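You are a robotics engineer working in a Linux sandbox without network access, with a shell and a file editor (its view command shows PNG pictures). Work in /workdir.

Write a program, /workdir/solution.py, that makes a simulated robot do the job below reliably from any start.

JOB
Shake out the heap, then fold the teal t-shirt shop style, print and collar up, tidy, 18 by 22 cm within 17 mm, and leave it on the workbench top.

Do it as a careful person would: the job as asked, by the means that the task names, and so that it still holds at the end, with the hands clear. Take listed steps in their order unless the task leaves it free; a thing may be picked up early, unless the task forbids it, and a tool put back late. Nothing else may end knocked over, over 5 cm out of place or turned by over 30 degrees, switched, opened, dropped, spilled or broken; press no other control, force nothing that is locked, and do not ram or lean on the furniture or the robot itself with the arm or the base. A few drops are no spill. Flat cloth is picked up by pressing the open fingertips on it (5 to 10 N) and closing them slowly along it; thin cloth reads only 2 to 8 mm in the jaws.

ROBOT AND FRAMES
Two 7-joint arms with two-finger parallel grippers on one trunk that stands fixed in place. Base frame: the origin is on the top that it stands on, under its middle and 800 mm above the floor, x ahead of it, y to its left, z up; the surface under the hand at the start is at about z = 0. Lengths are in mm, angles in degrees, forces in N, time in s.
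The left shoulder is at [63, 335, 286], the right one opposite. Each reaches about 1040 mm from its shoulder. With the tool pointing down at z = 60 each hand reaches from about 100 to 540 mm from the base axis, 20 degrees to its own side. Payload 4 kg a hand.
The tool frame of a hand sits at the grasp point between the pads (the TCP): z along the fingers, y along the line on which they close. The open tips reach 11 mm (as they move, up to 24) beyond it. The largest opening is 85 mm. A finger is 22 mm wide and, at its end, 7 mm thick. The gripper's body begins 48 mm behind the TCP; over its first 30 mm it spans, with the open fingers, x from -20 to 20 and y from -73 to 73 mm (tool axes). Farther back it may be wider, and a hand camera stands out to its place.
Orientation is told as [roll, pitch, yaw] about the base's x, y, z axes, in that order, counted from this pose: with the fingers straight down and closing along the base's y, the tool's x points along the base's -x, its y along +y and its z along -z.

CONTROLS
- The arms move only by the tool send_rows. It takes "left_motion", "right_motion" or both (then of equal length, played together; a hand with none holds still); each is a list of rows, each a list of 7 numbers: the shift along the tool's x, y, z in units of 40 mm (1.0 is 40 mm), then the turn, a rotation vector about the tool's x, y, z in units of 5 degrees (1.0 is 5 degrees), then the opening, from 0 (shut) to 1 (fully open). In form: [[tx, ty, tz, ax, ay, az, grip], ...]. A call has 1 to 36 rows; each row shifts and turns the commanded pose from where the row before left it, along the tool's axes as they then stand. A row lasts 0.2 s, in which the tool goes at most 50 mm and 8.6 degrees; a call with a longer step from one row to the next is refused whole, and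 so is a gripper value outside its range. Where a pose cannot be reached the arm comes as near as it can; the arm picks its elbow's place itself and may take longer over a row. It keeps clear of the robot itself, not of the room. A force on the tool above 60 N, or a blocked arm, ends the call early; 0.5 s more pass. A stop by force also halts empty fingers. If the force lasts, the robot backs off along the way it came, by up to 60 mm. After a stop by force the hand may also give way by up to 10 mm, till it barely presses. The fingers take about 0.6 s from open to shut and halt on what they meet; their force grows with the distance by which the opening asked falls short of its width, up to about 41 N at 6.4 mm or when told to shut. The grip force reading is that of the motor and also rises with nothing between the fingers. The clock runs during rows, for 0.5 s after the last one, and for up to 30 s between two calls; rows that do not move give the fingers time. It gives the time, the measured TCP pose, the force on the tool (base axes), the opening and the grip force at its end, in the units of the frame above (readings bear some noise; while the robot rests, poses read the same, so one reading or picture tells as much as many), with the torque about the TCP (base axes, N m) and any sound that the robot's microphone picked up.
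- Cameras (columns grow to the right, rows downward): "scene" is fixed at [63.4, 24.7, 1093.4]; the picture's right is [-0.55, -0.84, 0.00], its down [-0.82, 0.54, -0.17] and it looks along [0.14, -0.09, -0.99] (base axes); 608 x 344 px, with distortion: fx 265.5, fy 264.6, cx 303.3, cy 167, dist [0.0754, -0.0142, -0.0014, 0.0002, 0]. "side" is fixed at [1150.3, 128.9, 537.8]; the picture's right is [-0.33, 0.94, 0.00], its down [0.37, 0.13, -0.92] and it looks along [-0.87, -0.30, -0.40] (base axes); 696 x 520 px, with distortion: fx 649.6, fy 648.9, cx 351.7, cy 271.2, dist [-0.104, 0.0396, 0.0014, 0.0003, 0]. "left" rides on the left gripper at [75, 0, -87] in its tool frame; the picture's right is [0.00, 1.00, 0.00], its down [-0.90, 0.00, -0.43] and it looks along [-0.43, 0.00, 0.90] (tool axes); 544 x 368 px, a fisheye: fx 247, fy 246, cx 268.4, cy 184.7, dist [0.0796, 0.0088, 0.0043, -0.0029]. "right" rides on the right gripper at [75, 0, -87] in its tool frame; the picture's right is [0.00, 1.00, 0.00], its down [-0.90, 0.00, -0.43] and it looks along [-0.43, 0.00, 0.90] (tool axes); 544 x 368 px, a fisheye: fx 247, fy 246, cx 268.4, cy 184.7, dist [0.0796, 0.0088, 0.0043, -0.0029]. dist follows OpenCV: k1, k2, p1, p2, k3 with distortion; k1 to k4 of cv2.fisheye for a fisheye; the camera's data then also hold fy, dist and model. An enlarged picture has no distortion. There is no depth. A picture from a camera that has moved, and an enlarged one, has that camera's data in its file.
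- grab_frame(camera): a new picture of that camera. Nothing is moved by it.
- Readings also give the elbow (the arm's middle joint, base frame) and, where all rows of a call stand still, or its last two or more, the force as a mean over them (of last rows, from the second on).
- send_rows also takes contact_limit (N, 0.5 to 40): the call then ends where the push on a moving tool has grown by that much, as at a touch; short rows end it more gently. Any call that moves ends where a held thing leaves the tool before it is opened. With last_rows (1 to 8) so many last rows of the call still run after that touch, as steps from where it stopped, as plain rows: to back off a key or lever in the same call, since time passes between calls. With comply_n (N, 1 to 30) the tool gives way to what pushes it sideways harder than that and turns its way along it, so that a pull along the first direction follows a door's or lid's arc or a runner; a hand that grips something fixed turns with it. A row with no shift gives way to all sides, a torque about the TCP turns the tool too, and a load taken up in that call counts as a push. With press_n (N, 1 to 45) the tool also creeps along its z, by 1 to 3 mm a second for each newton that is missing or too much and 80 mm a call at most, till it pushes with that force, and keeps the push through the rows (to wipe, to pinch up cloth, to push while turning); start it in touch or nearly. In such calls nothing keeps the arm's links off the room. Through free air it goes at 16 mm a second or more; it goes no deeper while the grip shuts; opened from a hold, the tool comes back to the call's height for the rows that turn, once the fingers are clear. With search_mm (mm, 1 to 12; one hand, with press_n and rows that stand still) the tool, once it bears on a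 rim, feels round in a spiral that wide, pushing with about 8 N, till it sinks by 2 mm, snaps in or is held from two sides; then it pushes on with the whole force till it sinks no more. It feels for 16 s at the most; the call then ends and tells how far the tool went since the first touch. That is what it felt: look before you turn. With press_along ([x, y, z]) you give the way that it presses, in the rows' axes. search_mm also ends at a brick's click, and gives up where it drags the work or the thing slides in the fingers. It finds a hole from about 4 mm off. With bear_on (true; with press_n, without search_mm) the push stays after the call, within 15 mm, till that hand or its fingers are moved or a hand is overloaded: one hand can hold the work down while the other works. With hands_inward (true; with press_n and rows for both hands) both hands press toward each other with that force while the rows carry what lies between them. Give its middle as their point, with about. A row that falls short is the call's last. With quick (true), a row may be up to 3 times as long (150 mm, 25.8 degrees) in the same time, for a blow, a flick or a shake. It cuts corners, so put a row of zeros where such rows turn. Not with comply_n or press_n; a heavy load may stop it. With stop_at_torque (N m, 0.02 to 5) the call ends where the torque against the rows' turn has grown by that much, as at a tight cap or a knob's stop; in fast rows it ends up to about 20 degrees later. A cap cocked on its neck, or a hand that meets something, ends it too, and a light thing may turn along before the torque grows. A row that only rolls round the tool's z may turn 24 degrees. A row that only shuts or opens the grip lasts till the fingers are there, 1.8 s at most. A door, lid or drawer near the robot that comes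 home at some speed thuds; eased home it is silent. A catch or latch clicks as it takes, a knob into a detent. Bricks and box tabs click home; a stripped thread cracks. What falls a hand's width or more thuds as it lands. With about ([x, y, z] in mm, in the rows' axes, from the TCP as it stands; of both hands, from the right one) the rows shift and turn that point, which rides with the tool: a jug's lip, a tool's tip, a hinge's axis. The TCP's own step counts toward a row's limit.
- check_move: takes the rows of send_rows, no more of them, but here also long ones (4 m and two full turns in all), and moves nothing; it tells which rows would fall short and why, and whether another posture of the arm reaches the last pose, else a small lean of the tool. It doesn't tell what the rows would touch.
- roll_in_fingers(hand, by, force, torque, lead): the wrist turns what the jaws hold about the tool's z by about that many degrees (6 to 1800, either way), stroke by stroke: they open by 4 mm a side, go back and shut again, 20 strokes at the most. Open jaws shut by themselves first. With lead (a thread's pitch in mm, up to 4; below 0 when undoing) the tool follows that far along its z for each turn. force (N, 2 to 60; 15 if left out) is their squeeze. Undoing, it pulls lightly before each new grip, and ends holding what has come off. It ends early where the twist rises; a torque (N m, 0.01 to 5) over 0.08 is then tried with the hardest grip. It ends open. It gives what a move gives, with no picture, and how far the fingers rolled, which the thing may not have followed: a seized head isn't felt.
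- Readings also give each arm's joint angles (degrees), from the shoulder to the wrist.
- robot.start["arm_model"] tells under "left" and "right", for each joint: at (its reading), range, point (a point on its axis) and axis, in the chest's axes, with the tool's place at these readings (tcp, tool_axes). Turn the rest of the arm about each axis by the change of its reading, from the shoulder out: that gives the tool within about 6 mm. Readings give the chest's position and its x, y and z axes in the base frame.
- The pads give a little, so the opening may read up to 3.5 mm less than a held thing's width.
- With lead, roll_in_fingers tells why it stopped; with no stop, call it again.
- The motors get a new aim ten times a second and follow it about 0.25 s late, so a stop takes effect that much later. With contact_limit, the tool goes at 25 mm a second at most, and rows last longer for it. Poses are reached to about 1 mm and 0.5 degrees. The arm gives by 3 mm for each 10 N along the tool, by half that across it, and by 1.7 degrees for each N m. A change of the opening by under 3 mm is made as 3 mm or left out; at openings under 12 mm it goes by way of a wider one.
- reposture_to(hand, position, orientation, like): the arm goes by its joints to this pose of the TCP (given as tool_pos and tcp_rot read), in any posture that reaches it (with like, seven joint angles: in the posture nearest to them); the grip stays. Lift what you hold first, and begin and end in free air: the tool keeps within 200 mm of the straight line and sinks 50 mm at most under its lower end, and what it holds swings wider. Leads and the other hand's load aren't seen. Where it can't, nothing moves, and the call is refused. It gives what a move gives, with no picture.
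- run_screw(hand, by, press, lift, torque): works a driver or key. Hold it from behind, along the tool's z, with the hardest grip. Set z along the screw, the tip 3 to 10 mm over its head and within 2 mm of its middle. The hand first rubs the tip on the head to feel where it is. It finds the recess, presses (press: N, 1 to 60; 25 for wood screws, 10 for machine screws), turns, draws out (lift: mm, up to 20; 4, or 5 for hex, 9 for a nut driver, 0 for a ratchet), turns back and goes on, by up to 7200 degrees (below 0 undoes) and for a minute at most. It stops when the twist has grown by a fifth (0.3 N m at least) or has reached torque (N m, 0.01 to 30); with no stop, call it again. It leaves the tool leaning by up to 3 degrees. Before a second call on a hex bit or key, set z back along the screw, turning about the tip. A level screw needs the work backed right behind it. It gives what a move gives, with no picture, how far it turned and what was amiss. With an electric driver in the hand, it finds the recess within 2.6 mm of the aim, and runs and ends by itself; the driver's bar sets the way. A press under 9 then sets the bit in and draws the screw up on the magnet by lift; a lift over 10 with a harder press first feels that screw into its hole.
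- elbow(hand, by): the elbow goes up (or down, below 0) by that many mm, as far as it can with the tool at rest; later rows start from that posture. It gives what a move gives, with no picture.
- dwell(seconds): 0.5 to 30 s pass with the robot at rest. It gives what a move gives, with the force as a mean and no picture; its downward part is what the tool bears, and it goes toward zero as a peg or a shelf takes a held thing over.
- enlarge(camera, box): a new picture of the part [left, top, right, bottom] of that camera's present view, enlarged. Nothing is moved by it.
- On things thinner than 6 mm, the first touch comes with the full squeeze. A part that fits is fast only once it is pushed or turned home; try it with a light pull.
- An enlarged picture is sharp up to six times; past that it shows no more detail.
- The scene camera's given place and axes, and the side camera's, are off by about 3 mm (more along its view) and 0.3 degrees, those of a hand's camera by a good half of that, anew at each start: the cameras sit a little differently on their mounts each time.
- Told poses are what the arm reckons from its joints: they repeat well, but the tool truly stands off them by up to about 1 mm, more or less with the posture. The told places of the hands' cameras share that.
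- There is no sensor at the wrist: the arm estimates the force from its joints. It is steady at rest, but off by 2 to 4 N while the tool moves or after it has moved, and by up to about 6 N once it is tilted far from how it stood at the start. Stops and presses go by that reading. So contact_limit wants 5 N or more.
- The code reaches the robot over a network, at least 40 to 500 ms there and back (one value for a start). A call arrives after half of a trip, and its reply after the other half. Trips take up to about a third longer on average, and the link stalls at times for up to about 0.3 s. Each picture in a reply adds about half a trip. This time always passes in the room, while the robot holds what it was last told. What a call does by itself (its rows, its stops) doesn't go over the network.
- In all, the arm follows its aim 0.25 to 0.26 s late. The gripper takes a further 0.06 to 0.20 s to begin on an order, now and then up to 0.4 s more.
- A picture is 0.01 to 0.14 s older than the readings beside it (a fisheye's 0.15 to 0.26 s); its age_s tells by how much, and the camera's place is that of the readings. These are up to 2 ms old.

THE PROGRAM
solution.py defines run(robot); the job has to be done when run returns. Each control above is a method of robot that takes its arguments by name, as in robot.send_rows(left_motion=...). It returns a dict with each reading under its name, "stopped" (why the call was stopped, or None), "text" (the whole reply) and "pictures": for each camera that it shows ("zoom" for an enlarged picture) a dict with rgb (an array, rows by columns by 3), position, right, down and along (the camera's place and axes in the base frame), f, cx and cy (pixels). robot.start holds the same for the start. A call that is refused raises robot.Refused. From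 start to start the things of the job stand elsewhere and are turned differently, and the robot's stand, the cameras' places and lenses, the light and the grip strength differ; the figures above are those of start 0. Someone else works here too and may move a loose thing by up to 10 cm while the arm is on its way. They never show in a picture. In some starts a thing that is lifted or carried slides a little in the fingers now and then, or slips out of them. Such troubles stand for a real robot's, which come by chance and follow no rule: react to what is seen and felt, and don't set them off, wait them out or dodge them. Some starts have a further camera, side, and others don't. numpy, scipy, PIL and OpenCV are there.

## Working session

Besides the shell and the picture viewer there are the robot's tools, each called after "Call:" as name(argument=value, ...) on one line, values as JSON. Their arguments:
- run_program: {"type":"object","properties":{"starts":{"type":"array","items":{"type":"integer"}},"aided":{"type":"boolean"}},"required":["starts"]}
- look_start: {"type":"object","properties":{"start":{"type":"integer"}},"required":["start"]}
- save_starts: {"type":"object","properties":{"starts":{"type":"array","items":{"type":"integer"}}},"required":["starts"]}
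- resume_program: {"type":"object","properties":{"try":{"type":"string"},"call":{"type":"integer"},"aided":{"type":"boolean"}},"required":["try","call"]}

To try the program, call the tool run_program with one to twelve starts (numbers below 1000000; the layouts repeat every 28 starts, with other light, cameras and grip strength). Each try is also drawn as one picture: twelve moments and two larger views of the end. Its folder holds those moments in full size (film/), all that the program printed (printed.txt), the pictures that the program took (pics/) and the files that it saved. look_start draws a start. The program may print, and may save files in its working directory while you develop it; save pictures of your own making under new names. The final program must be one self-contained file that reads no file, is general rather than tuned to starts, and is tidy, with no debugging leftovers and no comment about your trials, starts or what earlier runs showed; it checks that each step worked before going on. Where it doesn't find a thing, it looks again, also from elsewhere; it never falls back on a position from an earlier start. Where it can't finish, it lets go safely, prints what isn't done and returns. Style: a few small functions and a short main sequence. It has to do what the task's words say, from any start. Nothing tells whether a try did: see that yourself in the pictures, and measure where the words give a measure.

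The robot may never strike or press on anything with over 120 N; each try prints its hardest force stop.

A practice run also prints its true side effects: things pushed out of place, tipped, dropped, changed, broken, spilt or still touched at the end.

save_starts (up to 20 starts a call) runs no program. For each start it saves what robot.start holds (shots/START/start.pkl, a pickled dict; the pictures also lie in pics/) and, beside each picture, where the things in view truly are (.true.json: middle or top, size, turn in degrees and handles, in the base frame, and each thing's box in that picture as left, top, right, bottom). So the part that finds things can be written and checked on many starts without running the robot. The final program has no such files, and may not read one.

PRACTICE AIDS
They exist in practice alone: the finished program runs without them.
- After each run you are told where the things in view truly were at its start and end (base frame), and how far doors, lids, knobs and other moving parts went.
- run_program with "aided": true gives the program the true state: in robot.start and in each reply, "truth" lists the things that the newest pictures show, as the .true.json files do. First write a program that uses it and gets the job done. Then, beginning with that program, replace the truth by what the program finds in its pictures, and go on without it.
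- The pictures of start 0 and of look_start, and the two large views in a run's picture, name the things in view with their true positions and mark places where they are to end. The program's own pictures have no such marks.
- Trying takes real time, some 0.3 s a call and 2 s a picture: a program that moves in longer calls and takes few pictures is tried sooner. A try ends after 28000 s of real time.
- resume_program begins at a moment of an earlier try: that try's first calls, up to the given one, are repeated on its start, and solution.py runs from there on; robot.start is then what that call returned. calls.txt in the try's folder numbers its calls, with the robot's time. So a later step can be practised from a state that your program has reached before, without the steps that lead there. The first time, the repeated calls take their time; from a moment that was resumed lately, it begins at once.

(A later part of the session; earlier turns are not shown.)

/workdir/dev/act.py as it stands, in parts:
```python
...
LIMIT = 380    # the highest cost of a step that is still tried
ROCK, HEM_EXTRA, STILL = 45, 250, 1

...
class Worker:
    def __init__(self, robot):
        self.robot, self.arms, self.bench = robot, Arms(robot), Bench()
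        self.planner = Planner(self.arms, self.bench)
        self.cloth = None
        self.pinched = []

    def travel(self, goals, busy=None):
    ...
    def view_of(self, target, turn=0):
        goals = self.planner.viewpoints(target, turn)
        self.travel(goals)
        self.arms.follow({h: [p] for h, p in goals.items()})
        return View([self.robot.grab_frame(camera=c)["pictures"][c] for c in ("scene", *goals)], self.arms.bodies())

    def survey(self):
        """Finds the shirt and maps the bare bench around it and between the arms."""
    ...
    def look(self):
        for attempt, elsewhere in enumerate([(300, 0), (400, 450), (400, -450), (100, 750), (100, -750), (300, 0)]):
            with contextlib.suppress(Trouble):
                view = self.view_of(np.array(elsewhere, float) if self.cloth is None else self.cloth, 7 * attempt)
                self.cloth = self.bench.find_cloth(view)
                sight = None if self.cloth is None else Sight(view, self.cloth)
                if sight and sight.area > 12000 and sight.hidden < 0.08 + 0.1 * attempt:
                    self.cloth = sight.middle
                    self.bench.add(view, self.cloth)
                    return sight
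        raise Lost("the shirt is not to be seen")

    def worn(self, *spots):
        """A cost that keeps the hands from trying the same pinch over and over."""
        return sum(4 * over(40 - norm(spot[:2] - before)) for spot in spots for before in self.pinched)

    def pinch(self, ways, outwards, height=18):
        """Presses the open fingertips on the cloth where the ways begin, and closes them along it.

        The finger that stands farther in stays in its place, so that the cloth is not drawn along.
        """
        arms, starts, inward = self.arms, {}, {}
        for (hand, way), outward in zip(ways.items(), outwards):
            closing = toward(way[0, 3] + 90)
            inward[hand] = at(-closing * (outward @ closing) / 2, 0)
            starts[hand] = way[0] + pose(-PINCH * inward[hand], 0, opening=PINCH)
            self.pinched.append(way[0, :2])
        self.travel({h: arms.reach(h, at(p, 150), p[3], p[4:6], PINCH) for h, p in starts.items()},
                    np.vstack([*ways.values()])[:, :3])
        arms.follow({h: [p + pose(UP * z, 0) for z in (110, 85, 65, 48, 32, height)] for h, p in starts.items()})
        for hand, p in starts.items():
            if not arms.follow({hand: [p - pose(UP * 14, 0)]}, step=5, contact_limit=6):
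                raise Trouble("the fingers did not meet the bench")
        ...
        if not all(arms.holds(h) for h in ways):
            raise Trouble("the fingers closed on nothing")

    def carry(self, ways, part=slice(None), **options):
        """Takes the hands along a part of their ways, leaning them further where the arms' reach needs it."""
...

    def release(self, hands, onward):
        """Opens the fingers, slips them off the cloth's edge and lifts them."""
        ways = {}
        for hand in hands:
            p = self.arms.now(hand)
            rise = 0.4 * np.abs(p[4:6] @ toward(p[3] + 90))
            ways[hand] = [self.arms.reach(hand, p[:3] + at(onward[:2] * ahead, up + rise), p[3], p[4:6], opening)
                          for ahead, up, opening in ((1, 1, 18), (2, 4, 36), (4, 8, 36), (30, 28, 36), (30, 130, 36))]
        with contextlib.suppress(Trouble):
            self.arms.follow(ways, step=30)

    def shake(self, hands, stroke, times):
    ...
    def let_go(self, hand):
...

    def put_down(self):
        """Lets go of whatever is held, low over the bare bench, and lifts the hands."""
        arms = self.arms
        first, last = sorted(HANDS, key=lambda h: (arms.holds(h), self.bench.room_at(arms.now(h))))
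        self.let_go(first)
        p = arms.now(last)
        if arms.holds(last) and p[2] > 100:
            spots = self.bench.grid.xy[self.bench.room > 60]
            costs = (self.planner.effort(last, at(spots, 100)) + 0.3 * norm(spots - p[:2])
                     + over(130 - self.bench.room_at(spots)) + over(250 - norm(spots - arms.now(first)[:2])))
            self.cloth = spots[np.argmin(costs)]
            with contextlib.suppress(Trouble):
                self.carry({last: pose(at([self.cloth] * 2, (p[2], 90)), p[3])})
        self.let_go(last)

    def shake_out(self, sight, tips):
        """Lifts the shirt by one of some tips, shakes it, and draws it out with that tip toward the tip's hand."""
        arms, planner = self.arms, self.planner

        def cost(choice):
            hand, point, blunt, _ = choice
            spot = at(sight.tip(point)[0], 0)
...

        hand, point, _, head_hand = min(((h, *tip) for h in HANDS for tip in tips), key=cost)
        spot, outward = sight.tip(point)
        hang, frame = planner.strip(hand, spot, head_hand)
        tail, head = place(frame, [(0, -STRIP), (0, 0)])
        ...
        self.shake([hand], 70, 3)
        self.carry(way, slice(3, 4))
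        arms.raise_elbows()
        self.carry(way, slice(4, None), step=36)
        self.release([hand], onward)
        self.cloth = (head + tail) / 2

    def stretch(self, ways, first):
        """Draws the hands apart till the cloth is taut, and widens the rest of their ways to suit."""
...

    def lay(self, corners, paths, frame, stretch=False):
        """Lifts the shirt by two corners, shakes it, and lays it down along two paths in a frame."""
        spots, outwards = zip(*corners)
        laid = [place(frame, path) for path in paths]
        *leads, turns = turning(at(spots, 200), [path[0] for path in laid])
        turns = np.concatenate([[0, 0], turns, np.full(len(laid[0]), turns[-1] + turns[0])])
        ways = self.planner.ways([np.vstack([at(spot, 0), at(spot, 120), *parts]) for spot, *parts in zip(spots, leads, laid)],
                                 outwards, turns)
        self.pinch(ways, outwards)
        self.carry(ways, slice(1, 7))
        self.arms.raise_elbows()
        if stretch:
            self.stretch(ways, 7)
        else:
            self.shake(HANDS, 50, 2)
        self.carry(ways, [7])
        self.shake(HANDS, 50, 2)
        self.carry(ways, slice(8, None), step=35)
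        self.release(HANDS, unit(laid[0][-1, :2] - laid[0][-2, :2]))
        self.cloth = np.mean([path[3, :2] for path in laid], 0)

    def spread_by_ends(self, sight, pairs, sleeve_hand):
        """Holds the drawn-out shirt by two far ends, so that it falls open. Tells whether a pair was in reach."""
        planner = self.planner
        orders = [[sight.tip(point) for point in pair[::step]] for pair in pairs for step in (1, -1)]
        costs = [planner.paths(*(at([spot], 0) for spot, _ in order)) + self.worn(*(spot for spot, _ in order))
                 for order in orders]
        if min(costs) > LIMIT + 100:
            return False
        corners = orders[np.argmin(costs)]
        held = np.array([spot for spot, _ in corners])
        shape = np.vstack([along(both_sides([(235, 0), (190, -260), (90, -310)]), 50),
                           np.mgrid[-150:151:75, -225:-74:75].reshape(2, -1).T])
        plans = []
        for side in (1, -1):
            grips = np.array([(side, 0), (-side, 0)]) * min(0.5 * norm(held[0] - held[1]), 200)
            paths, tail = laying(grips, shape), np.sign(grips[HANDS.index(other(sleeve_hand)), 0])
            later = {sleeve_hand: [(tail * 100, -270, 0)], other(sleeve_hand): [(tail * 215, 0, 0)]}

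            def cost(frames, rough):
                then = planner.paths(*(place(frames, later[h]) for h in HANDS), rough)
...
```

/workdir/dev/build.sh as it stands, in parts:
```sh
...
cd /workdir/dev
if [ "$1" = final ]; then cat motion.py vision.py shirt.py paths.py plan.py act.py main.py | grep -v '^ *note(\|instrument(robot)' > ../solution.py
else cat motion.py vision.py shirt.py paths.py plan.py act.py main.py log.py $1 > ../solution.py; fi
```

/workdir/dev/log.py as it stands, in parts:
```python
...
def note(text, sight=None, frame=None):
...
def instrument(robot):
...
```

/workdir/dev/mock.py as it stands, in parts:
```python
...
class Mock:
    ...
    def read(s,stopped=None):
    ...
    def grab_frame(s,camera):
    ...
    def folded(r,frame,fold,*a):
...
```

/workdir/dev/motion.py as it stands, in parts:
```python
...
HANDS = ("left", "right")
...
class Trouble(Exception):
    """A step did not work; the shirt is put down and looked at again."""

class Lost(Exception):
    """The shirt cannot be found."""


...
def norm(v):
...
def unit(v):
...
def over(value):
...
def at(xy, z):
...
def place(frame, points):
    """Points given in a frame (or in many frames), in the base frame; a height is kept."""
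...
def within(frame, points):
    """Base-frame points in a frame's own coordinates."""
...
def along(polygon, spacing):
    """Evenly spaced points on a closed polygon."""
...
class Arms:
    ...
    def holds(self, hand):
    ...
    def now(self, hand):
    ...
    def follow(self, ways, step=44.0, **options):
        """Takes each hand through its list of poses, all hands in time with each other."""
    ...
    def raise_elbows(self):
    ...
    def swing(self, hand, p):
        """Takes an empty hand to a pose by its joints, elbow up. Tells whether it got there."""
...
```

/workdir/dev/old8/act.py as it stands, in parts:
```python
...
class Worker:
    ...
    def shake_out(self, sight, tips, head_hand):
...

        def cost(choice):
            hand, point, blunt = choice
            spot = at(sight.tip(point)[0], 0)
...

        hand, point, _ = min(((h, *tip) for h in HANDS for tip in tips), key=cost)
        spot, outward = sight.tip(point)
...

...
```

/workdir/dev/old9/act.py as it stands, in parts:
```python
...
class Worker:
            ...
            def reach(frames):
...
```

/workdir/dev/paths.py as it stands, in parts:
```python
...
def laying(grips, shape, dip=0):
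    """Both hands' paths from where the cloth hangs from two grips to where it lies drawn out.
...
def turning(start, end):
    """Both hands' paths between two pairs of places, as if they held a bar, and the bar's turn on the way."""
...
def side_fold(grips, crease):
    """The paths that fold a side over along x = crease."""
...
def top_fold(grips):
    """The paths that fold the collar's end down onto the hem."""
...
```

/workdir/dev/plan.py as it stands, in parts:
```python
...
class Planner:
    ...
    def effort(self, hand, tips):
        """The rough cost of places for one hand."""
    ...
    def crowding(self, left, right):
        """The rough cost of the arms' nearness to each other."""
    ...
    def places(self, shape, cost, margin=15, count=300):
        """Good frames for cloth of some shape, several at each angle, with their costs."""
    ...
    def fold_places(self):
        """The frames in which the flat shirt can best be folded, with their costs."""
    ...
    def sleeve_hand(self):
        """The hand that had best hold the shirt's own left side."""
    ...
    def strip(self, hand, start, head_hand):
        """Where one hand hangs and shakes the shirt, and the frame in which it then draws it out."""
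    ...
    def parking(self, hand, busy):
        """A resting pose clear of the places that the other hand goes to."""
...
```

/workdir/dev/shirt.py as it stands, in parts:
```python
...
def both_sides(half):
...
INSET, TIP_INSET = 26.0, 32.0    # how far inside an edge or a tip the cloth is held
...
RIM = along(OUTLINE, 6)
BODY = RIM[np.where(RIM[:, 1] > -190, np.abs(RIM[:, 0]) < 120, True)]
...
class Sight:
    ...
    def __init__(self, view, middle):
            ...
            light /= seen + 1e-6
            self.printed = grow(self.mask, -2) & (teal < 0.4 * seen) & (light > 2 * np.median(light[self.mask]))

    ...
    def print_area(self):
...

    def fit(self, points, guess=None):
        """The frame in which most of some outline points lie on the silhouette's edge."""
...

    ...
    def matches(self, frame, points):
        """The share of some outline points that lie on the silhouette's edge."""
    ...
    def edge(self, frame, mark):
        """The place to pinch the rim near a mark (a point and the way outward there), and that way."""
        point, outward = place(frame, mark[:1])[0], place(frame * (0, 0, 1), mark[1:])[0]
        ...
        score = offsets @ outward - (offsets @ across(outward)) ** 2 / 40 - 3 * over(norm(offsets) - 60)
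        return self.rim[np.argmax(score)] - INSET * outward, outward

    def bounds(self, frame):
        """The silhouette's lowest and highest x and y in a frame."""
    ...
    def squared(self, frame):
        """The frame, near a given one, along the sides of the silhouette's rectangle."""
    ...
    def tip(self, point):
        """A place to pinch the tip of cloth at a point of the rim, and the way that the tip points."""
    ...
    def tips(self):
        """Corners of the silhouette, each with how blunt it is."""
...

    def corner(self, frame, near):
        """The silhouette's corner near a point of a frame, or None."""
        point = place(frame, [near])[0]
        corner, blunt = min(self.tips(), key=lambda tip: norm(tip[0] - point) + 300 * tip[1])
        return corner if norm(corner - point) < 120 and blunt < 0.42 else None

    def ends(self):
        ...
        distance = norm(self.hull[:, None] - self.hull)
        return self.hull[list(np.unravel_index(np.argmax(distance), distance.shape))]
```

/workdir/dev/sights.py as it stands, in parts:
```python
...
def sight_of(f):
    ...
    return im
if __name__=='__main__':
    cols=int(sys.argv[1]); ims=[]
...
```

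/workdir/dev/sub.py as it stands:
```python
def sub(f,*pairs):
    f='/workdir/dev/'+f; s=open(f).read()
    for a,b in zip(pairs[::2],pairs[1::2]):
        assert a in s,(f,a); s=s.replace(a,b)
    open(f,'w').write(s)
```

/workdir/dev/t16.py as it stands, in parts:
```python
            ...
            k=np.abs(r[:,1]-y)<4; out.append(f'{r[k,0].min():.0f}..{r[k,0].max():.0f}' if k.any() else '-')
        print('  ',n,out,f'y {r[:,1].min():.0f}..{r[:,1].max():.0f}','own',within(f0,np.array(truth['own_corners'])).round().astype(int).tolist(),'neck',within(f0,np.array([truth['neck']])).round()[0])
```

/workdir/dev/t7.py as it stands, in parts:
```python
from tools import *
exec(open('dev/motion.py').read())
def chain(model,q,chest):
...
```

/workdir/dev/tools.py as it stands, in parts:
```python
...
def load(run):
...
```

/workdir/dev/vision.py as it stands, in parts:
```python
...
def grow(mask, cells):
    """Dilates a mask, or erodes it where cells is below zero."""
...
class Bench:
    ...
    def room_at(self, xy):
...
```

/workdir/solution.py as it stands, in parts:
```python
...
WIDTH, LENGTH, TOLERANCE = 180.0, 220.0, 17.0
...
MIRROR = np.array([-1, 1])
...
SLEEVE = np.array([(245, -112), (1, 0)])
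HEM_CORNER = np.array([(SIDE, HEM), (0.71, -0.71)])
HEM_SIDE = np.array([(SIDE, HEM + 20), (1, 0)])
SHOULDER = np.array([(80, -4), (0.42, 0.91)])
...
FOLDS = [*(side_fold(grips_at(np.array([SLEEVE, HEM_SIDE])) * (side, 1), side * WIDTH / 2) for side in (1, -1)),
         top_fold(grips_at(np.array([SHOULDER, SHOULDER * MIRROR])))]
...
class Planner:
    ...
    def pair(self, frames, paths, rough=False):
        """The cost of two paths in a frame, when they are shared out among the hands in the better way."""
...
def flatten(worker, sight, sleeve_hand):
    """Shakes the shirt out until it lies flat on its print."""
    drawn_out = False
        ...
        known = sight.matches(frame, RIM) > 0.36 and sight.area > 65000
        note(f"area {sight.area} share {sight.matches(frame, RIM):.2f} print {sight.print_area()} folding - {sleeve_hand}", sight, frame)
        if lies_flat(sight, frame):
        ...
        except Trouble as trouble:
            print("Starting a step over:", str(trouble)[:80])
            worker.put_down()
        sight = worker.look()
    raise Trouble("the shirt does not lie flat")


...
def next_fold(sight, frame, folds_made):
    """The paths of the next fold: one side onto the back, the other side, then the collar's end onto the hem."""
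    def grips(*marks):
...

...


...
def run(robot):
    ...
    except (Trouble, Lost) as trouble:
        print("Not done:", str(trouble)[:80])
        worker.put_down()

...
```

View /workdir/v/a.png

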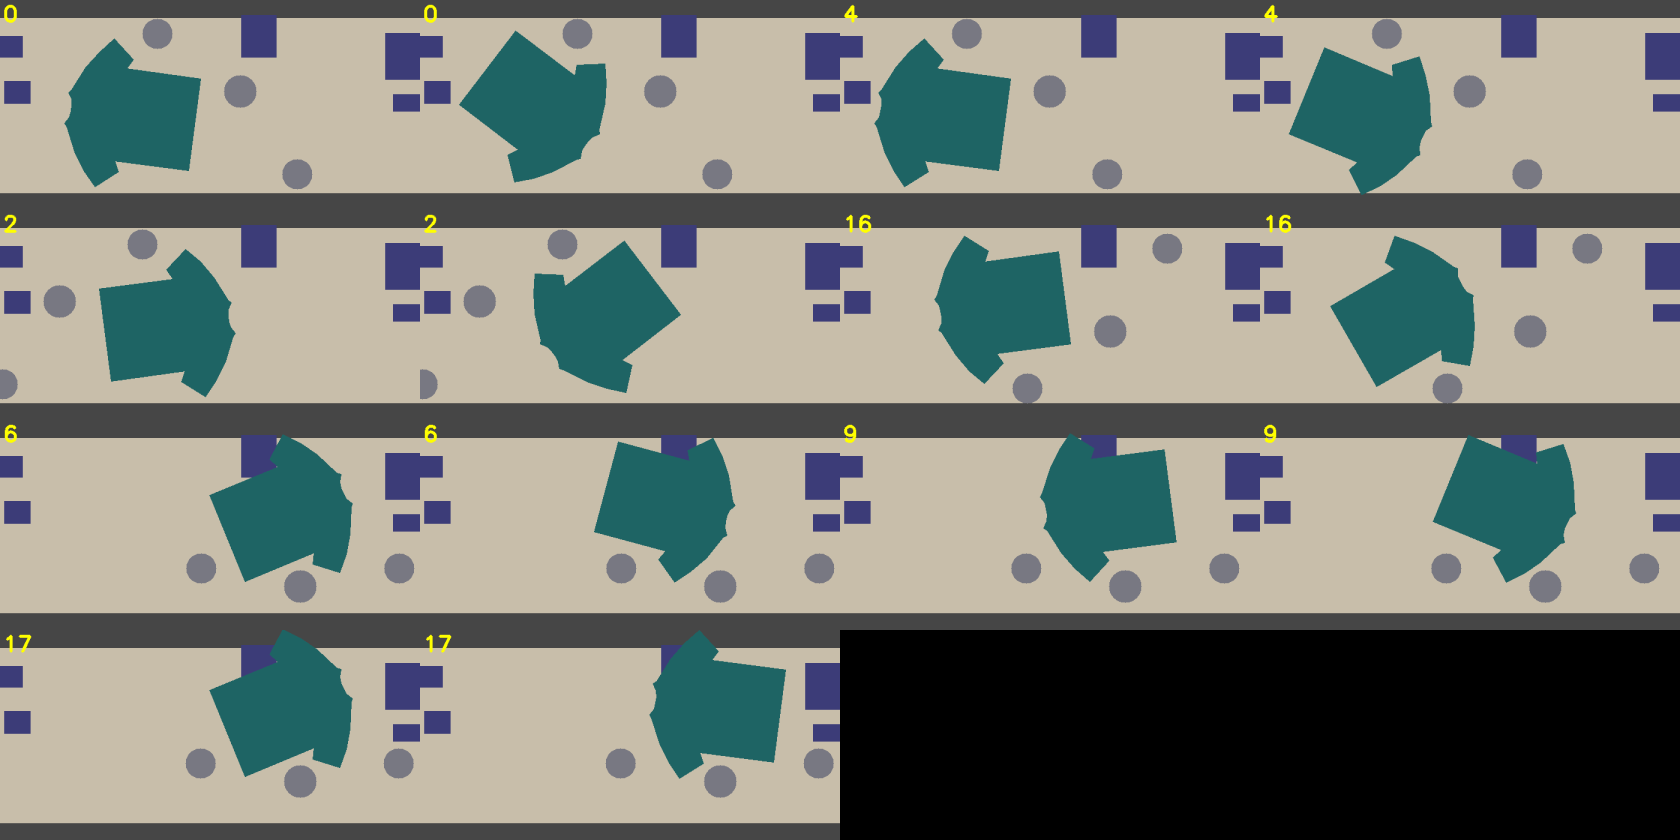

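```bash
cd /workdir; python3 - <<'EOF'
import sys,re; sys.path.insert(0,'dev')
from sub import sub
s=open('dev/act.py').read()
i=s.index('    def put_down(self):'); j=s.index('    def shake_out(')
s=s[:i]+'''    def put_down(self):
        """Lets go of whatever is held, low over the bare bench, and lifts the hands."""
        arms = self.arms
        first, last = sorted(HANDS, key=lambda h: (arms.holds(h), self.bench.room_at(arms.now(h))))
        self.let_go(first)
        p = arms.now(last)
        if arms.holds(last) and p[2] > 100:
            spots = self.bench.grid.xy[self.bench.room > 60]
            costs = self.planner.effort(last, at(spots, 100)) + 0.3 * norm(spots - p[:2]) + 2 * over(150 - self.bench.room_at(spots))
            self.cloth = spots[np.argmin(costs)]
            above, low = (arms.reach(last, at(self.cloth, z)) for z in (max(p[2], 300), 90))
            arms.swing(first, self.planner.parking(first, np.linspace(p, above, 5)[:, :3]))
            try:
                arms.follow({last: [above, low]})
            except Trouble:
                arms.swing(last, low)
        self.let_go(last)

'''+s[j:]
i=s.index('    def lay(self, corners')
s=s[:i]+'''    def lay(self, corners, paths, frame, stretch=False):
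        """Lifts the shirt by two corners, shakes it, and lays it down along two paths in a frame."""
        spots, outwards = zip(*corners)
        laid = [place(frame, path) for path in paths]
        *leads, turns = turning(at(spots, 200), [path[0] for path in laid])
        turns = np.concatenate([[0, 0], turns, np.full(len(laid[0]), turns[-1] + turns[0])])
        ways = self.planner.ways([np.vstack([at(spot, 0), at(spot, 120), *parts]) for spot, *parts in zip(spots, leads, laid)],
                                 outwards, turns)
        self.tried.append(frame[:2])
        self.pinch(ways, outwards)
        self.carry(ways, slice(1, 7))
        self.arms.raise_elbows()
        if stretch:
            self.stretch(ways, 6)
            self.carry(ways, [6])
        self.shake(HANDS, 50, 2)
        self.set_down(ways, 7, LAY_LEAN, 35)
        self.tried.pop()
        self.cloth = np.mean([path[-4, :2] for path in laid], 0)

    def spread(self, corners):
        """Holds the shirt taut by two far corners, so that it falls open. Tells whether they were in reach."""
        planner = self.planner
        cost, corners = min(((self.reaching(order), order) for order in (corners, corners[::-1])), key=lambda pair: pair[0])
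        if cost > LIMIT:
            return False
        held = np.array([spot for spot, _ in corners])
        shape = np.vstack([along(both_sides([(235, 0), (190, -260), (90, -310)]), 50),
                           np.mgrid[-150:151:75, -225:-74:75].reshape(2, -1).T])
        plans = []
        for side in (1, -1):
            paths = laying(np.array([(side, 0), (-side, 0)]) * min(0.5 * norm(held[0] - held[1]), 200), shape)

            def cost(frames, rough):
                hem = planner.paths(*(place(frames, [(x * side, -260, 0)]) for x in (132, -132)), rough)
                return planner.lay(frames, paths, held, rough) + np.minimum(hem, 250) + self.worn(frames)

            frames, costs = planner.places(shape, cost, count=120)
            plans.append((costs.min(), frames[np.argmin(costs)], paths))
        cost, frame, paths = min(plans, key=lambda plan: plan[0])
        note(f"spread cost {cost:.0f} goal {frame.round()}")
        self.lay(corners, paths, frame, stretch=True)
        return True

    def lay_by_hem(self, corners, face_up):
        """Lays the shirt out by its hem, on its print if it can. Tells whether that was in reach."""
        planner, plans = self.planner, []
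        frames, folding = planner.fold_places()
        for step in (1, -1):
            held, reaching = [spot for spot, _ in corners[::step]], self.reaching(corners[::step])
            for turned_over in (False, True):
                paths = laying(HEM_GRIPS[::-step if turned_over else step], COVER, DIP)
                costs = planner.lay(frames, paths, held) + self.worn(frames)
                best = np.argmin(costs + folding)
                note(f"option {step} over {turned_over} up {face_up} reach {reaching:.0f} lay {costs[best]:.0f} folding {folding[best]:.0f} goal {frames[best].round()}")
                if max(reaching, costs[best]) < LIMIT:
                    plans.append((reaching + costs[best] + folding[best] + 600 * (turned_over != face_up),
                                  corners[::step], paths, frames[best]))
        if plans:
            note(f"chosen {min(plans, key=lambda plan: plan[0])[3].round()}")
            self.lay(*min(plans, key=lambda plan: plan[0])[1:])
        return bool(plans)

    def fold(self, frame, fold):
        """Pinches the cloth where two paths begin and carries it over along them."""
        paths = [place(frame, path) for path in fold]
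        paths = min(paths, paths[::-1], key=lambda order: self.planner.paths(*order, square=True))
        note(f"fold cost {self.planner.paths(*paths, square=True):.0f} from {[p[0, :2].round().tolist() for p in fold]} to {[p[-1, :2].round().tolist() for p in fold]}")
        outwards = [unit(path[0, :2] - path[-1, :2]) for path in paths]
        ways = self.planner.ways(paths, outwards, square=True)
        self.pinch(ways, outwards)
        self.set_down(ways, 1, FOLD_LEAN, 30)
'''
open('dev/act.py','w').write(s)
sub('act.py','ROCK, HEM_EXTRA, STILL = 45, 250, 1','DIP, LAY_LEAN, FOLD_LEAN = 0, 0, 0\nRELEASE = (1, 1, 18), (2, 4, 36), (4, 8, 36), (30, 28, 36), (30, 130, 36)',
'        self.pinched = []\n','        self.tried = []\n',
'''    def worn(self, *spots):
        """A cost that keeps the hands from trying the same pinch over and over."""
        return sum(4 * over(40 - norm(spot[:2] - before)) for spot in spots for before in self.pinched)
''','''    def worn(self, spots):
        """A cost that keeps the hands from places where a step has failed."""
        return sum((3 * over(60 - norm(spots[..., :2] - before)) for before in self.tried), 0 * spots[..., 0])

    def reaching(self, corners):
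        """The cost of pinching two corners, the first with the left hand."""
        spots = at([spot for spot, _ in corners], 0)
        return self.planner.paths(*spots[:, None]) + 0.1 * self.planner.crowding(*spots) + self.worn(spots).max()
''',
'''            self.pinched.append(way[0, :2])
''','''            self.tried.append(way[0, :2])
''',
'''            raise Trouble("the fingers closed on nothing")
''','''            raise Trouble("the fingers closed on nothing")
        del self.tried[-len(ways):]
''',
'''    def release(self, hands, onward):
        """Opens the fingers, slips them off the cloth's edge and lifts them."""
        ways = {}
        for hand in hands:
''','''    def set_down(self, ways, first, lean, step):
        """Takes the hands to the ends of their ways and lets go. They lean so that the held edge falls onward."""
        onward = unit(sum(way[-1, :2] - way[-3, :2] for way in ways.values()))
        for way in ways.values():
            extra = np.clip(lean + way[-1, 4:6] @ onward, 0, lean)
            way[-3:, 4:6] -= np.outer((0.3, 0.7, 1), extra * onward)
        self.carry(ways, slice(first, None), step=step)
        self.release(list(ways), onward)

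    def release(self, hands, onward):
        """Opens the fingers, slips them off the cloth's edge and lifts them."""
        ways = {}
        for hand in hands:
''',
'''in ((1, 1, 18), (2, 4, 36), (4, 8, 36), (30, 28, 36), (30, 130, 36))]''','''in RELEASE]''',
'''        self.carry(way, slice(3, 4))
        arms.raise_elbows()
        self.carry(way, slice(4, None), step=36)
        self.release([hand], onward)
''','''        self.set_down(way, 3, LAY_LEAN, 36)
''')
sub('shirt.py','''COVER = ''','''HEM_END, SHOULDERS = RIM[RIM[:, 1] < -300], RIM[RIM[:, 1] > -60]
COVER = ''',
'''    def corner(self, frame, near):
        """The silhouette's corner near a point of a frame, or None."""
        point = place(frame, [near])[0]
        corner, blunt = min(self.tips(), key=lambda tip: norm(tip[0] - point) + 300 * tip[1])
        return corner if norm(corner - point) < 120 and blunt < 0.42 else None
''','''    def corners(self, frame, near, reach):
        """How to pinch the silhouette's corners near a point of a frame and near its mirror image, if both are there."""
        found = []
        for point in place(frame, near * np.array([(1, 1), (-1, 1)])):
            corner, blunt = min(self.tips(), key=lambda tip: norm(tip[0] - point) + 300 * tip[1])
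            if norm(corner - point) > reach or blunt > 0.42:
                return None
            found.append(self.tip(corner))
        return found
''',
'''        return self.hull[list(np.unravel_index(np.argmax(distance), distance.shape))]''','''        return self.hull[list(np.unravel_index(np.argmax(distance), distance.shape))]''')
EOF
cat > dev/t19.py <<'EOF'
# classify saved sights: hem / cuffs holds against the truth
from sights import *
from multiprocessing import Pool
def one(f):
    s,v,text,frame,truth,n=sight_of(f)
    if not text.startswith('area') or not truth or s.area<55000: return None
    own=np.array(truth['own_corners'])[:,:2]; out=f"{f[5:-4].replace('_start','_').replace('/sight',':'):11} o{truth['lies_open']:.2f} A{s.area/1000:.0f} all {s.matches(frame,RIM):.2f} hem {s.matches(frame,HEM_END):.2f} sh {s.matches(frame,SHOULDERS):.2f} pr {s.print_area():4d}"
    for name,near,o in (('H',(155,-418),own[:2]),('C',(245,-112),own[2:])):
        c=s.corners(frame,np.array(near),130)
        if c:
            P=np.array([p+32*d for p,d in c]); off=norm(P-place(frame,np.array(near)*np.array([(1,1),(-1,1)]))).max()
            out+=f" | {name} off {off:3.0f} err {min(norm(P-o).max(),norm(P-o[::-1]).max()):3.0f}"
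        else: out+=f" | {name} -"+' '*14
    return out
if __name__=='__main__':
    fs=sorted(sum((glob.glob(f'runs/{r}*/sight*.pkl') for r in sys.argv[1:]),[]))
    with Pool(6) as p: R=[r for r in p.map(one,fs) if r]
    open('/tmp/t19.txt','w').write('\n'.join(R)+'\n'); print(len(R))
EOF
nproc; python3 dev/t19.py 009 010; sort -k2 /tmp/t19.txt
```

```text
2
79
009_9:04    o0.43 A60 all 0.31 hem 0.10 sh 0.71 pr    0 | H -               | C off 119 err 272
010_3:05    o0.44 A57 all 0.22 hem 0.53 sh 0.00 pr    0 | H off  64 err 277 | C -              
009_5:05    o0.45 A58 all 0.36 hem 0.31 sh 0.21 pr    0 | H -               | C -              
010_6:07    o0.45 A61 all 0.30 hem 0.53 sh 0.23 pr    0 | H off 127 err  65 | C -              
010_4:08    o0.49 A68 all 0.31 hem 0.04 sh 0.49 pr    0 | H -               | C off 115 err 242
009_7:03    o0.51 A71 all 0.47 hem 0.14 sh 0.81 pr    0 | H -               | C off  98 err  30
009_7:07    o0.52 A73 all 0.38 hem 0.01 sh 0.96 pr    0 | H -               | C off  65 err  20
009_7:05    o0.57 A79 all 0.47 hem 0.04 sh 0.96 pr    0 | H -               | C off 106 err  35
010_4:07    o0.57 A81 all 0.37 hem 0.81 sh 0.00 pr    0 | H off  54 err 281 | C -              
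010_5:04    o0.58 A81 all 0.49 hem 0.13 sh 0.93 pr  876 | H -               | C off 102 err  50
010_3:07    o0.59 A83 all 0.48 hem 0.05 sh 0.92 pr    0 | H -               | C off  41 err  21
009_9:05    o0.61 A86 all 0.40 hem 0.23 sh 0.53 pr 4080 | H -               | C off  47 err  21
009_3:03    o0.65 A87 all 0.49 hem 0.87 sh 0.00 pr    0 | H off  27 err   5 | C off  72 err  33
009_4:03    o0.66 A89 all 0.47 hem 1.00 sh 0.00 pr    0 | H off   8 err   8 | C off  54 err  29
010_0:03    o0.68 A92 all 0.45 hem 1.00 sh 0.00 pr    0 | H off  11 err   7 | C off  65 err  71
010_0:05    o0.68 A92 all 0.45 hem 1.00 sh 0.00 pr    0 | H off  11 err   8 | C off  65 err  72
010_0:04    o0.68 A92 all 0.45 hem 1.00 sh 0.00 pr    0 | H off  11 err   8 | C off  65 err  73
009_0:03    o0.68 A93 all 0.49 hem 1.00 sh 0.00 pr    0 | H off   7 err   8 | C off  49 err  69
010_6:03    o0.68 A94 all 0.48 hem 1.00 sh 0.00 pr    0 | H off   9 err   8 | C off  61 err  20
010_6:04    o0.68 A94 all 0.49 hem 1.00 sh 0.00 pr    0 | H off   6 err   8 | C off  68 err  15
010_3:03    o0.68 A94 all 0.51 hem 0.98 sh 0.00 pr    0 | H off  13 err   3 | C off  45 err  18
010_5:03    o0.68 A95 all 0.50 hem 0.96 sh 0.00 pr    0 | H off  15 err   5 | C off  52 err  22
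010_2:03    o0.68 A97 all 0.49 hem 0.99 sh 0.00 pr    0 | H off  13 err   5 | C off  45 err  40
009_5:03    o0.69 A95 all 0.50 hem 1.00 sh 0.00 pr    0 | H off   8 err   8 | C off  56 err  10
009_2:03    o0.70 A98 all 0.53 hem 1.00 sh 0.00 pr    0 | H off  11 err   9 | C off  34 err  39
009_9:07    o0.71 A97 all 0.56 hem 1.00 sh 0.00 pr 1104 | H off   7 err  13 | C off  41 err  11
009_6:03    o0.71 A99 all 0.55 hem 1.00 sh 0.00 pr    0 | H off  12 err   3 | C off  75 err  19
010_0:06    o0.73 A103 all 0.61 hem 0.98 sh 0.03 pr    0 | H off  16 err   7 | C off  73 err  47
010_7:03    o0.74 A102 all 0.57 hem 1.00 sh 0.00 pr 1780 | H off   8 err   6 | C off  27 err  28
010_2:04    o0.76 A107 all 0.52 hem 0.86 sh 0.00 pr    0 | H off  27 err  14 | C off  36 err  32
010_3:04    o0.76 A107 all 0.60 hem 0.99 sh 0.01 pr    0 | H off  13 err   9 | C off  42 err  39
010_6:05    o0.82 A114 all 0.46 hem 0.12 sh 0.83 pr    0 | H off  98 err  33 | C off  22 err  19
010_5:05    o0.83 A120 all 0.59 hem 0.11 sh 0.96 pr 4584 | H off  62 err  14 | C off  36 err  11
010_2:05    o0.87 A125 all 0.59 hem 0.21 sh 0.96 pr    0 | H -               | C off  37 err  26
010_7:06    o0.87 A125 all 0.63 hem 0.16 sh 1.00 pr    0 | H -               | C off  60 err  13
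010_7:05    o0.89 A128 all 0.71 hem 0.54 sh 0.89 pr    0 | H off  54 err  24 | C off  63 err   9
010_2:06    o0.90 A129 all 0.70 hem 0.40 sh 1.00 pr    0 | H -               | C off  67 err  69
009_3:04    o0.91 A130 all 0.74 hem 0.91 sh 0.80 pr    0 | H off  32 err  18 | C off  72 err  39
009_0:04    o0.92 A132 all 0.77 hem 0.95 sh 1.00 pr    0 | H off  37 err  24 | C off  72 err  41
009_2:04    o0.92 A133 all 0.78 hem 0.99 sh 1.00 pr    0 | H off  16 err   7 | C off  64 err  30
009_4:04    o0.93 A134 all 0.75 hem 0.91 sh 1.00 pr    0 | H off  43 err  30 | C off  52 err  41
010_5:06    o0.94 A136 all 0.88 hem 0.91 sh 1.00 pr    0 | H off  25 err  17 | C off  14 err  33
010_7:04    o0.98 A141 all 0.95 hem 1.00 sh 1.00 pr 5204 | H off   6 err   8 | C off  13 err  19
009_12:02   o0.41 A56 all 0.27 hem 0.00 sh 0.64 pr 3628 | H -               | C off 105 err 148
009_12:06   o0.42 A58 all 0.27 hem 0.00 sh 0.67 pr    0 | H -               | C -              
009_12:08   o0.43 A61 all 0.35 hem 0.00 sh 0.81 pr 1056 | H -               | C off  97 err 195
009_10:04   o0.48 A64 all 0.29 hem 0.14 sh 0.32 pr   24 | H -               | C -              
010_11:03   o0.55 A76 all 0.41 hem 0.00 sh 0.76 pr    0 | H -               | C off  29 err  57
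009_11:05   o0.55 A76 all 0.47 hem 0.13 sh 0.87 pr    0 | H -               | C off  74 err  19
009_11:03   o0.56 A76 all 0.51 hem 0.12 sh 1.00 pr 4248 | H -               | C off  63 err  21
009_12:07   o0.56 A79 all 0.41 hem 0.04 sh 0.96 pr    0 | H -               | C off  57 err  14
009_12:05   o0.59 A84 all 0.47 hem 0.04 sh 1.00 pr    0 | H -               | C off  56 err  47
010_10:04   o0.59 A84 all 0.48 hem 0.04 sh 0.95 pr    0 | H -               | C off  69 err  28
009_16:07   o0.62 A87 all 0.49 hem 0.13 sh 0.87 pr    0 | H -               | C off  46 err  11
009_10:06   o0.63 A87 all 0.41 hem 0.19 sh 0.56 pr    0 | H -               | C off  47 err  16
009_16:05   o0.63 A89 all 0.37 hem 0.04 sh 0.64 pr    0 | H -               | C -              
009_10:03   o0.65 A88 all 0.47 hem 1.00 sh 0.00 pr    0 | H off   9 err   5 | C off  69 err  22
009_11:07   o0.66 A91 all 0.34 hem 0.77 sh 0.12 pr    0 | H off  26 err  71 | C -              
009_16:03   o0.66 A93 all 0.55 hem 0.13 sh 1.00 pr 3584 | H -               | C off  26 err  11
009_12:03   o0.68 A94 all 0.45 hem 1.00 sh 0.00 pr    0 | H off  11 err   6 | C off  45 err  47
010_16:03   o0.68 A96 all 0.59 hem 0.31 sh 1.00 pr 4324 | H -               | C off  51 err  12
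010_13:03   o0.69 A95 all 0.57 hem 0.99 sh 0.00 pr    0 | H off  13 err   9 | C off  51 err  50
009_10:05   o0.69 A99 all 0.59 hem 0.27 sh 1.00 pr    0 | H -               | C off  50 err  21
010_10:07   o0.71 A102 all 0.58 hem 0.30 sh 0.69 pr    0 | H -               | C off  20 err  11
010_10:03   o0.72 A102 all 0.57 hem 1.00 sh 0.00 pr  576 | H off   6 err   8 | C off  26 err  18
010_12:03   o0.73 A103 all 0.61 hem 0.99 sh 0.00 pr    0 | H off  13 err   3 | C off  26 err  21
010_11:05   o0.76 A111 all 0.59 hem 0.82 sh 0.52 pr    0 | H off  22 err  21 | C -              
009_16:04   o0.78 A111 all 0.45 hem 0.80 sh 0.00 pr    0 | H off  25 err  21 | C off  46 err  18
010_13:04   o0.79 A111 all 0.47 hem 0.70 sh 0.00 pr    0 | H off  51 err   9 | C off  29 err  11
010_16:06   o0.79 A114 all 0.45 hem 0.05 sh 0.69 pr    0 | H off  64 err   9 | C off  62 err  81
010_10:05   o0.85 A121 all 0.58 hem 0.14 sh 0.91 pr    0 | H -               | C off  32 err  12
010_16:05   o0.87 A127 all 0.68 hem 0.19 sh 0.99 pr    0 | H off  84 err  80 | C off  17 err   9
010_13:05   o0.89 A127 all 0.70 hem 0.44 sh 0.95 pr    0 | H off  57 err  10 | C off  34 err  15
010_13:06   o0.90 A129 all 0.73 hem 0.48 sh 0.95 pr    0 | H off  61 err   7 | C off  29 err  16
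010_16:04   o0.90 A131 all 0.74 hem 0.67 sh 0.76 pr    0 | H off  21 err  15 | C off  43 err  15
010_13:07   o0.91 A130 all 0.68 hem 0.55 sh 0.40 pr    0 | H -               | C off  16 err  10
010_10:08   o0.91 A134 all 0.74 hem 0.74 sh 0.41 pr    0 | H off  42 err  19 | C off  10 err  13
010_12:04   o0.97 A142 all 0.90 hem 1.00 sh 1.00 pr    0 | H off  15 err  12 | C off  35 err  45
010_11:06   o0.98 A140 all 0.95 hem 1.00 sh 0.97 pr    0 | H off  11 err  10 | C off  15 err  17
```

```bash
cd /workdir; python3 - <<'EOF'
import sys,re; sys.path.insert(0,'dev')
from sub import sub
sub('shirt.py','''self.printed = grow(self.mask, -2) & (teal < 0.4 * seen) & (light > 2 * np.median(light[self.mask]))''',
'''self.printed = grow(self.mask, -2) & (light > 1.8 * np.median(light[self.mask]))''',
'''    def fit(self, points''','''    def shows_lettering(self, frame):
        return self.grid.read(self.printed, place(frame, LETTERING)).mean() > 0.08

    def fit(self, points''',
'''COVER = ''','''LETTERING = np.mgrid[-64:65:4, -220:-175:3].reshape(2, -1).T
COVER = ''')
EOF
cat > dev/t20.py <<'EOF'
from sights import *
for f in sorted(sum((glob.glob(f'runs/{r}*/sight*.pkl') for r in sys.argv[1:]),[])):
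    text=pickle.load(open(f,'rb'))[0]
    if text.startswith('area') and int(text.split()[1])<85000: continue
    s,v,text,frame,truth,n=sight_of(f)
    if text.startswith('area') and s.matches(frame,HEM_END)<0.65: continue
    print(f"{f[5:-4].replace('_start','_').replace('/sight',':')} o{truth['lies_open']:.2f} {s.print_area()} {s.grid.read(s.printed, place(frame, LETTERING)).mean():.2f}",end=' | ')
EOF
python3 dev/t20.py 009_start9 010
cat > dev/main.py <<'EOF'


# ---------------------------------------------------------------- the job

def lies_ready(planner, sight, frame):
    """Whether the shirt lies flat on its print, in a place where it can be folded."""
    low, high = sight.bounds(frame)
    note(f"body {sight.matches(frame, BODY):.2f} low {low.round()} high {high.round()} folding {[round(float(planner.folding(frame, fold))) for fold in FOLDS]}")
    return (sight.matches(frame, BODY) > 0.85 and min(-low[0], high[0]) > SLEEVES and not sight.shows_lettering(frame)
            and max(planner.folding(frame, fold) for fold in FOLDS) < LIMIT)


def tips_to_lift(sight, frame):
    """The silhouette's tips, each with a cost. Plain corners of the shirt come first."""
    known = sight.matches(frame, RIM) > 0.36 and sight.area > 65000
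    for point, blunt in sight.tips():
        near = RIM[norm(RIM - within(frame, point)) < 90]
        yield point, blunt - (known and len(near) > 10 and sight.matches(frame, near))


def open_further(worker, sight, frame, drawn_out):
    """One step toward a flat shirt: by the hem, else by the cuffs or the ends, else by one tip. Tells if by one tip."""
    hem = sight.area > 85000 and sight.matches(frame, HEM_END) > 0.65 and sight.corners(frame, HEM_CORNER[0], 55)
    cuffs = sight.area > 70000 and sight.matches(frame, SHOULDERS) > 0.52 and sight.corners(frame, SLEEVE[0], 110)
    ends = drawn_out and norm(np.subtract(*sight.ends())) > 330 and [sight.tip(point) for point in sight.ends()]
    if hem and worker.lay_by_hem(hem, sight.shows_lettering(frame)):
        return False
    if (cuffs or ends) and worker.spread(cuffs or ends):
        return False
    worker.shake_out(sight, list(tips_to_lift(sight, frame)))
    return True


def flatten(worker, sight):
    """Shakes the shirt out until it lies flat on its print."""
    drawn_out = False
    for _ in range(ROUNDS):
        frame = sight.fit(RIM)
        note(f"area {sight.area} share {sight.matches(frame, RIM):.2f} print {sight.print_area()} folding -", sight, frame)
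        if lies_ready(worker.planner, sight, frame):
            return sight, frame
        if worker.arms.reading["time_s"] > DEADLINE:
            break
        try:
            drawn_out = open_further(worker, sight, frame, drawn_out)
        except Trouble as trouble:
            print("Starting a step over:", str(trouble)[:80])
            worker.put_down()
        sight = worker.look()
    raise Unfinished("the shirt does not lie flat")


def find_again(worker, frame):
    """Looks at the shirt during the folds. Gives its frame, near a given one, and how many folds it shows."""
    sight = worker.look()
    width, length = np.diff(sight.bounds(frame), axis=0)[0]
    made = 3 if length < 330 else 2 if width < 250 else 1 if width < 375 else 0
    frame = sight.squared(frame) if made > 1 else sight.fit(BODY[BODY[:, 0] < 60], frame)
    low, high = sight.bounds(frame)
    note(f"rect {(high - low).round()} made {made} low {low.round()} high {high.round()} fill {sight.area / (high - low).prod():.2f} print {sight.print_area()} frame {frame.round()}", sight, frame)
    return sight, frame, made


def is_tidy(sight, frame, made):
    """Whether the shirt has the shape that it should have after so many folds."""
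    low, high = sight.bounds(frame)
    (width, length), fill = high - low, sight.area / (high - low).prod()
    if made < 2:
        return sight.matches(frame, BODY[BODY[:, 0] < 60]) > 0.7 and (made == 0 or abs(high[0] - CREASE) < 28)
    if made == 2:
        return abs(width - WIDTH) < TOLERANCE + 5 and length > 400 and fill > 0.85
    return max(abs(width - WIDTH), abs(length - LENGTH)) < TOLERANCE - 3 and fill > 0.84 and sight.print_area() > 2500


def next_fold(sight, frame, made):
    """The paths of the next fold: one side onto the back, the other side, then the collar's end onto the hem."""
    def grips(*marks):
        return within(frame, [sight.edge(frame, mark) for mark in marks])

    if made == 0:
        return side_fold(grips(SLEEVE, HEM_SIDE), CREASE)
    if made == 1:
        return side_fold(grips(SLEEVE * MIRROR, HEM_SIDE * MIRROR), sight.bounds(frame)[1][0] - 2 * CREASE - 3)
    return top_fold(grips(SHOULDER, SHOULDER * MIRROR))


def fold_up(worker, sight, frame):
    """Folds the flat shirt, checking each fold. Gives the last look at it and whether it came out right."""
    made = 0
    for _ in range(6):
        try:
            worker.fold(frame, next_fold(sight, frame, made))
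        except Trouble as trouble:
            print("Starting a fold over:", str(trouble)[:80])
            worker.put_down()
        sight, frame, made = find_again(worker, frame)
        if not is_tidy(sight, frame, made) and STRICT:
            break
        if made == 3:
            print("Folded to %.0f by %.0f mm." % tuple(np.diff(sight.bounds(frame), axis=0)[0]), is_tidy(sight, frame, made))
            return sight, True
    return sight, False


def run(robot):
    robot = instrument(robot)
    worker = Worker(robot)
    try:
        sight = worker.survey()
        for _ in range(ATTEMPTS):
            sight, done = fold_up(worker, *flatten(worker, sight))
            note("end", robot.grab_frame(camera="side") and None) if "side" in robot.start["pictures"] else 0
            if done:
                return
        raise Unfinished("the folds did not come out tidy")
    except (Trouble, Unfinished) as trouble:
        print("Not done:", str(trouble)[:80])
        worker.put_down()


ROUNDS, ATTEMPTS, DEADLINE, SLEEVES, STRICT = 12, 4, 1e9, 180, 1
EOF
python3 - <<'EOF'
import sys,re; sys.path.insert(0,'dev')
from sub import sub
sub('motion.py','''class Lost(Exception):
    """The shirt cannot be found."""''','''class Unfinished(Exception):
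    """The job cannot be finished."""''')
sub('shirt.py','''        """The place to pinch the rim near a mark (a point and the way outward there), and that way."""''','''        """The place to pinch the rim near a mark (a point and the way outward there)."""''',
'''        return self.rim[np.argmax(score)] - INSET * outward, outward''','''        return self.rim[np.argmax(score)] - INSET * outward''')
sub('act.py','raise Lost(','raise Unfinished(',
'''        """Lifts the shirt by one of some tips, shakes it, and draws it out with that tip toward the tip's hand."""''',
'''        """Lifts the shirt by one of some tips, shakes it, and draws it out."""''',
'''            hand, point, blunt, _ = choice''','''            hand, point, blunt = choice''',
'''        hand, point, _, head_hand = min(''','''        hand, point, _ = min(''',
'''planner.strip(hand, spot, head_hand)''','''planner.strip(hand, spot, planner.sleeve_hand())''')
EOF
cat dev/x4.py
```

```text
009_9:07 o0.71 1492 0.24 | 010_0:03 o0.68 8 0.00 | 010_0:04 o0.68 0 0.00 | 010_0:05 o0.68 0 0.00 | 010_0:06 o0.73 0 0.00 | 010_10:03 o0.72 1068 0.18 | 010_10:08 o0.91 0 0.00 | 010_11:05 o0.76 0 0.00 | 010_11:06 o0.98 0 0.00 | 010_11:07 o0.73 0 0.00 | 010_11:08 o0.51 0 0.00 | 010_11:09 o0.28 5068 0.00 | 010_12:03 o0.73 0 0.00 | 010_12:04 o0.97 0 0.00 | 010_12:05 o0.76 0 0.00 | 010_12:06 o0.51 0 0.00 | 010_12:07 o0.23 5092 0.00 | 010_13:03 o0.69 0 0.00 | 010_13:04 o0.79 0 0.00 | 010_16:04 o0.90 0 0.00 | 010_2:03 o0.68 0 0.00 | 010_2:04 o0.76 0 0.00 | 010_3:03 o0.68 0 0.00 | 010_3:04 o0.76 0 0.00 | 010_5:03 o0.68 0 0.00 | 010_5:06 o0.94 0 0.00 | 010_5:07 o0.72 0 0.00 | 010_5:08 o0.50 0 0.00 | 010_6:03 o0.68 0 0.00 | 010_6:04 o0.68 0 0.00 | 010_7:03 o0.74 2580 0.42 | 010_7:04 o0.98 6532 0.38 | def variant(robot):
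    for k in ('ROCK', 'DIAGONAL'):
        if k in os.environ: globals()[k] = int(os.environ[k])
```

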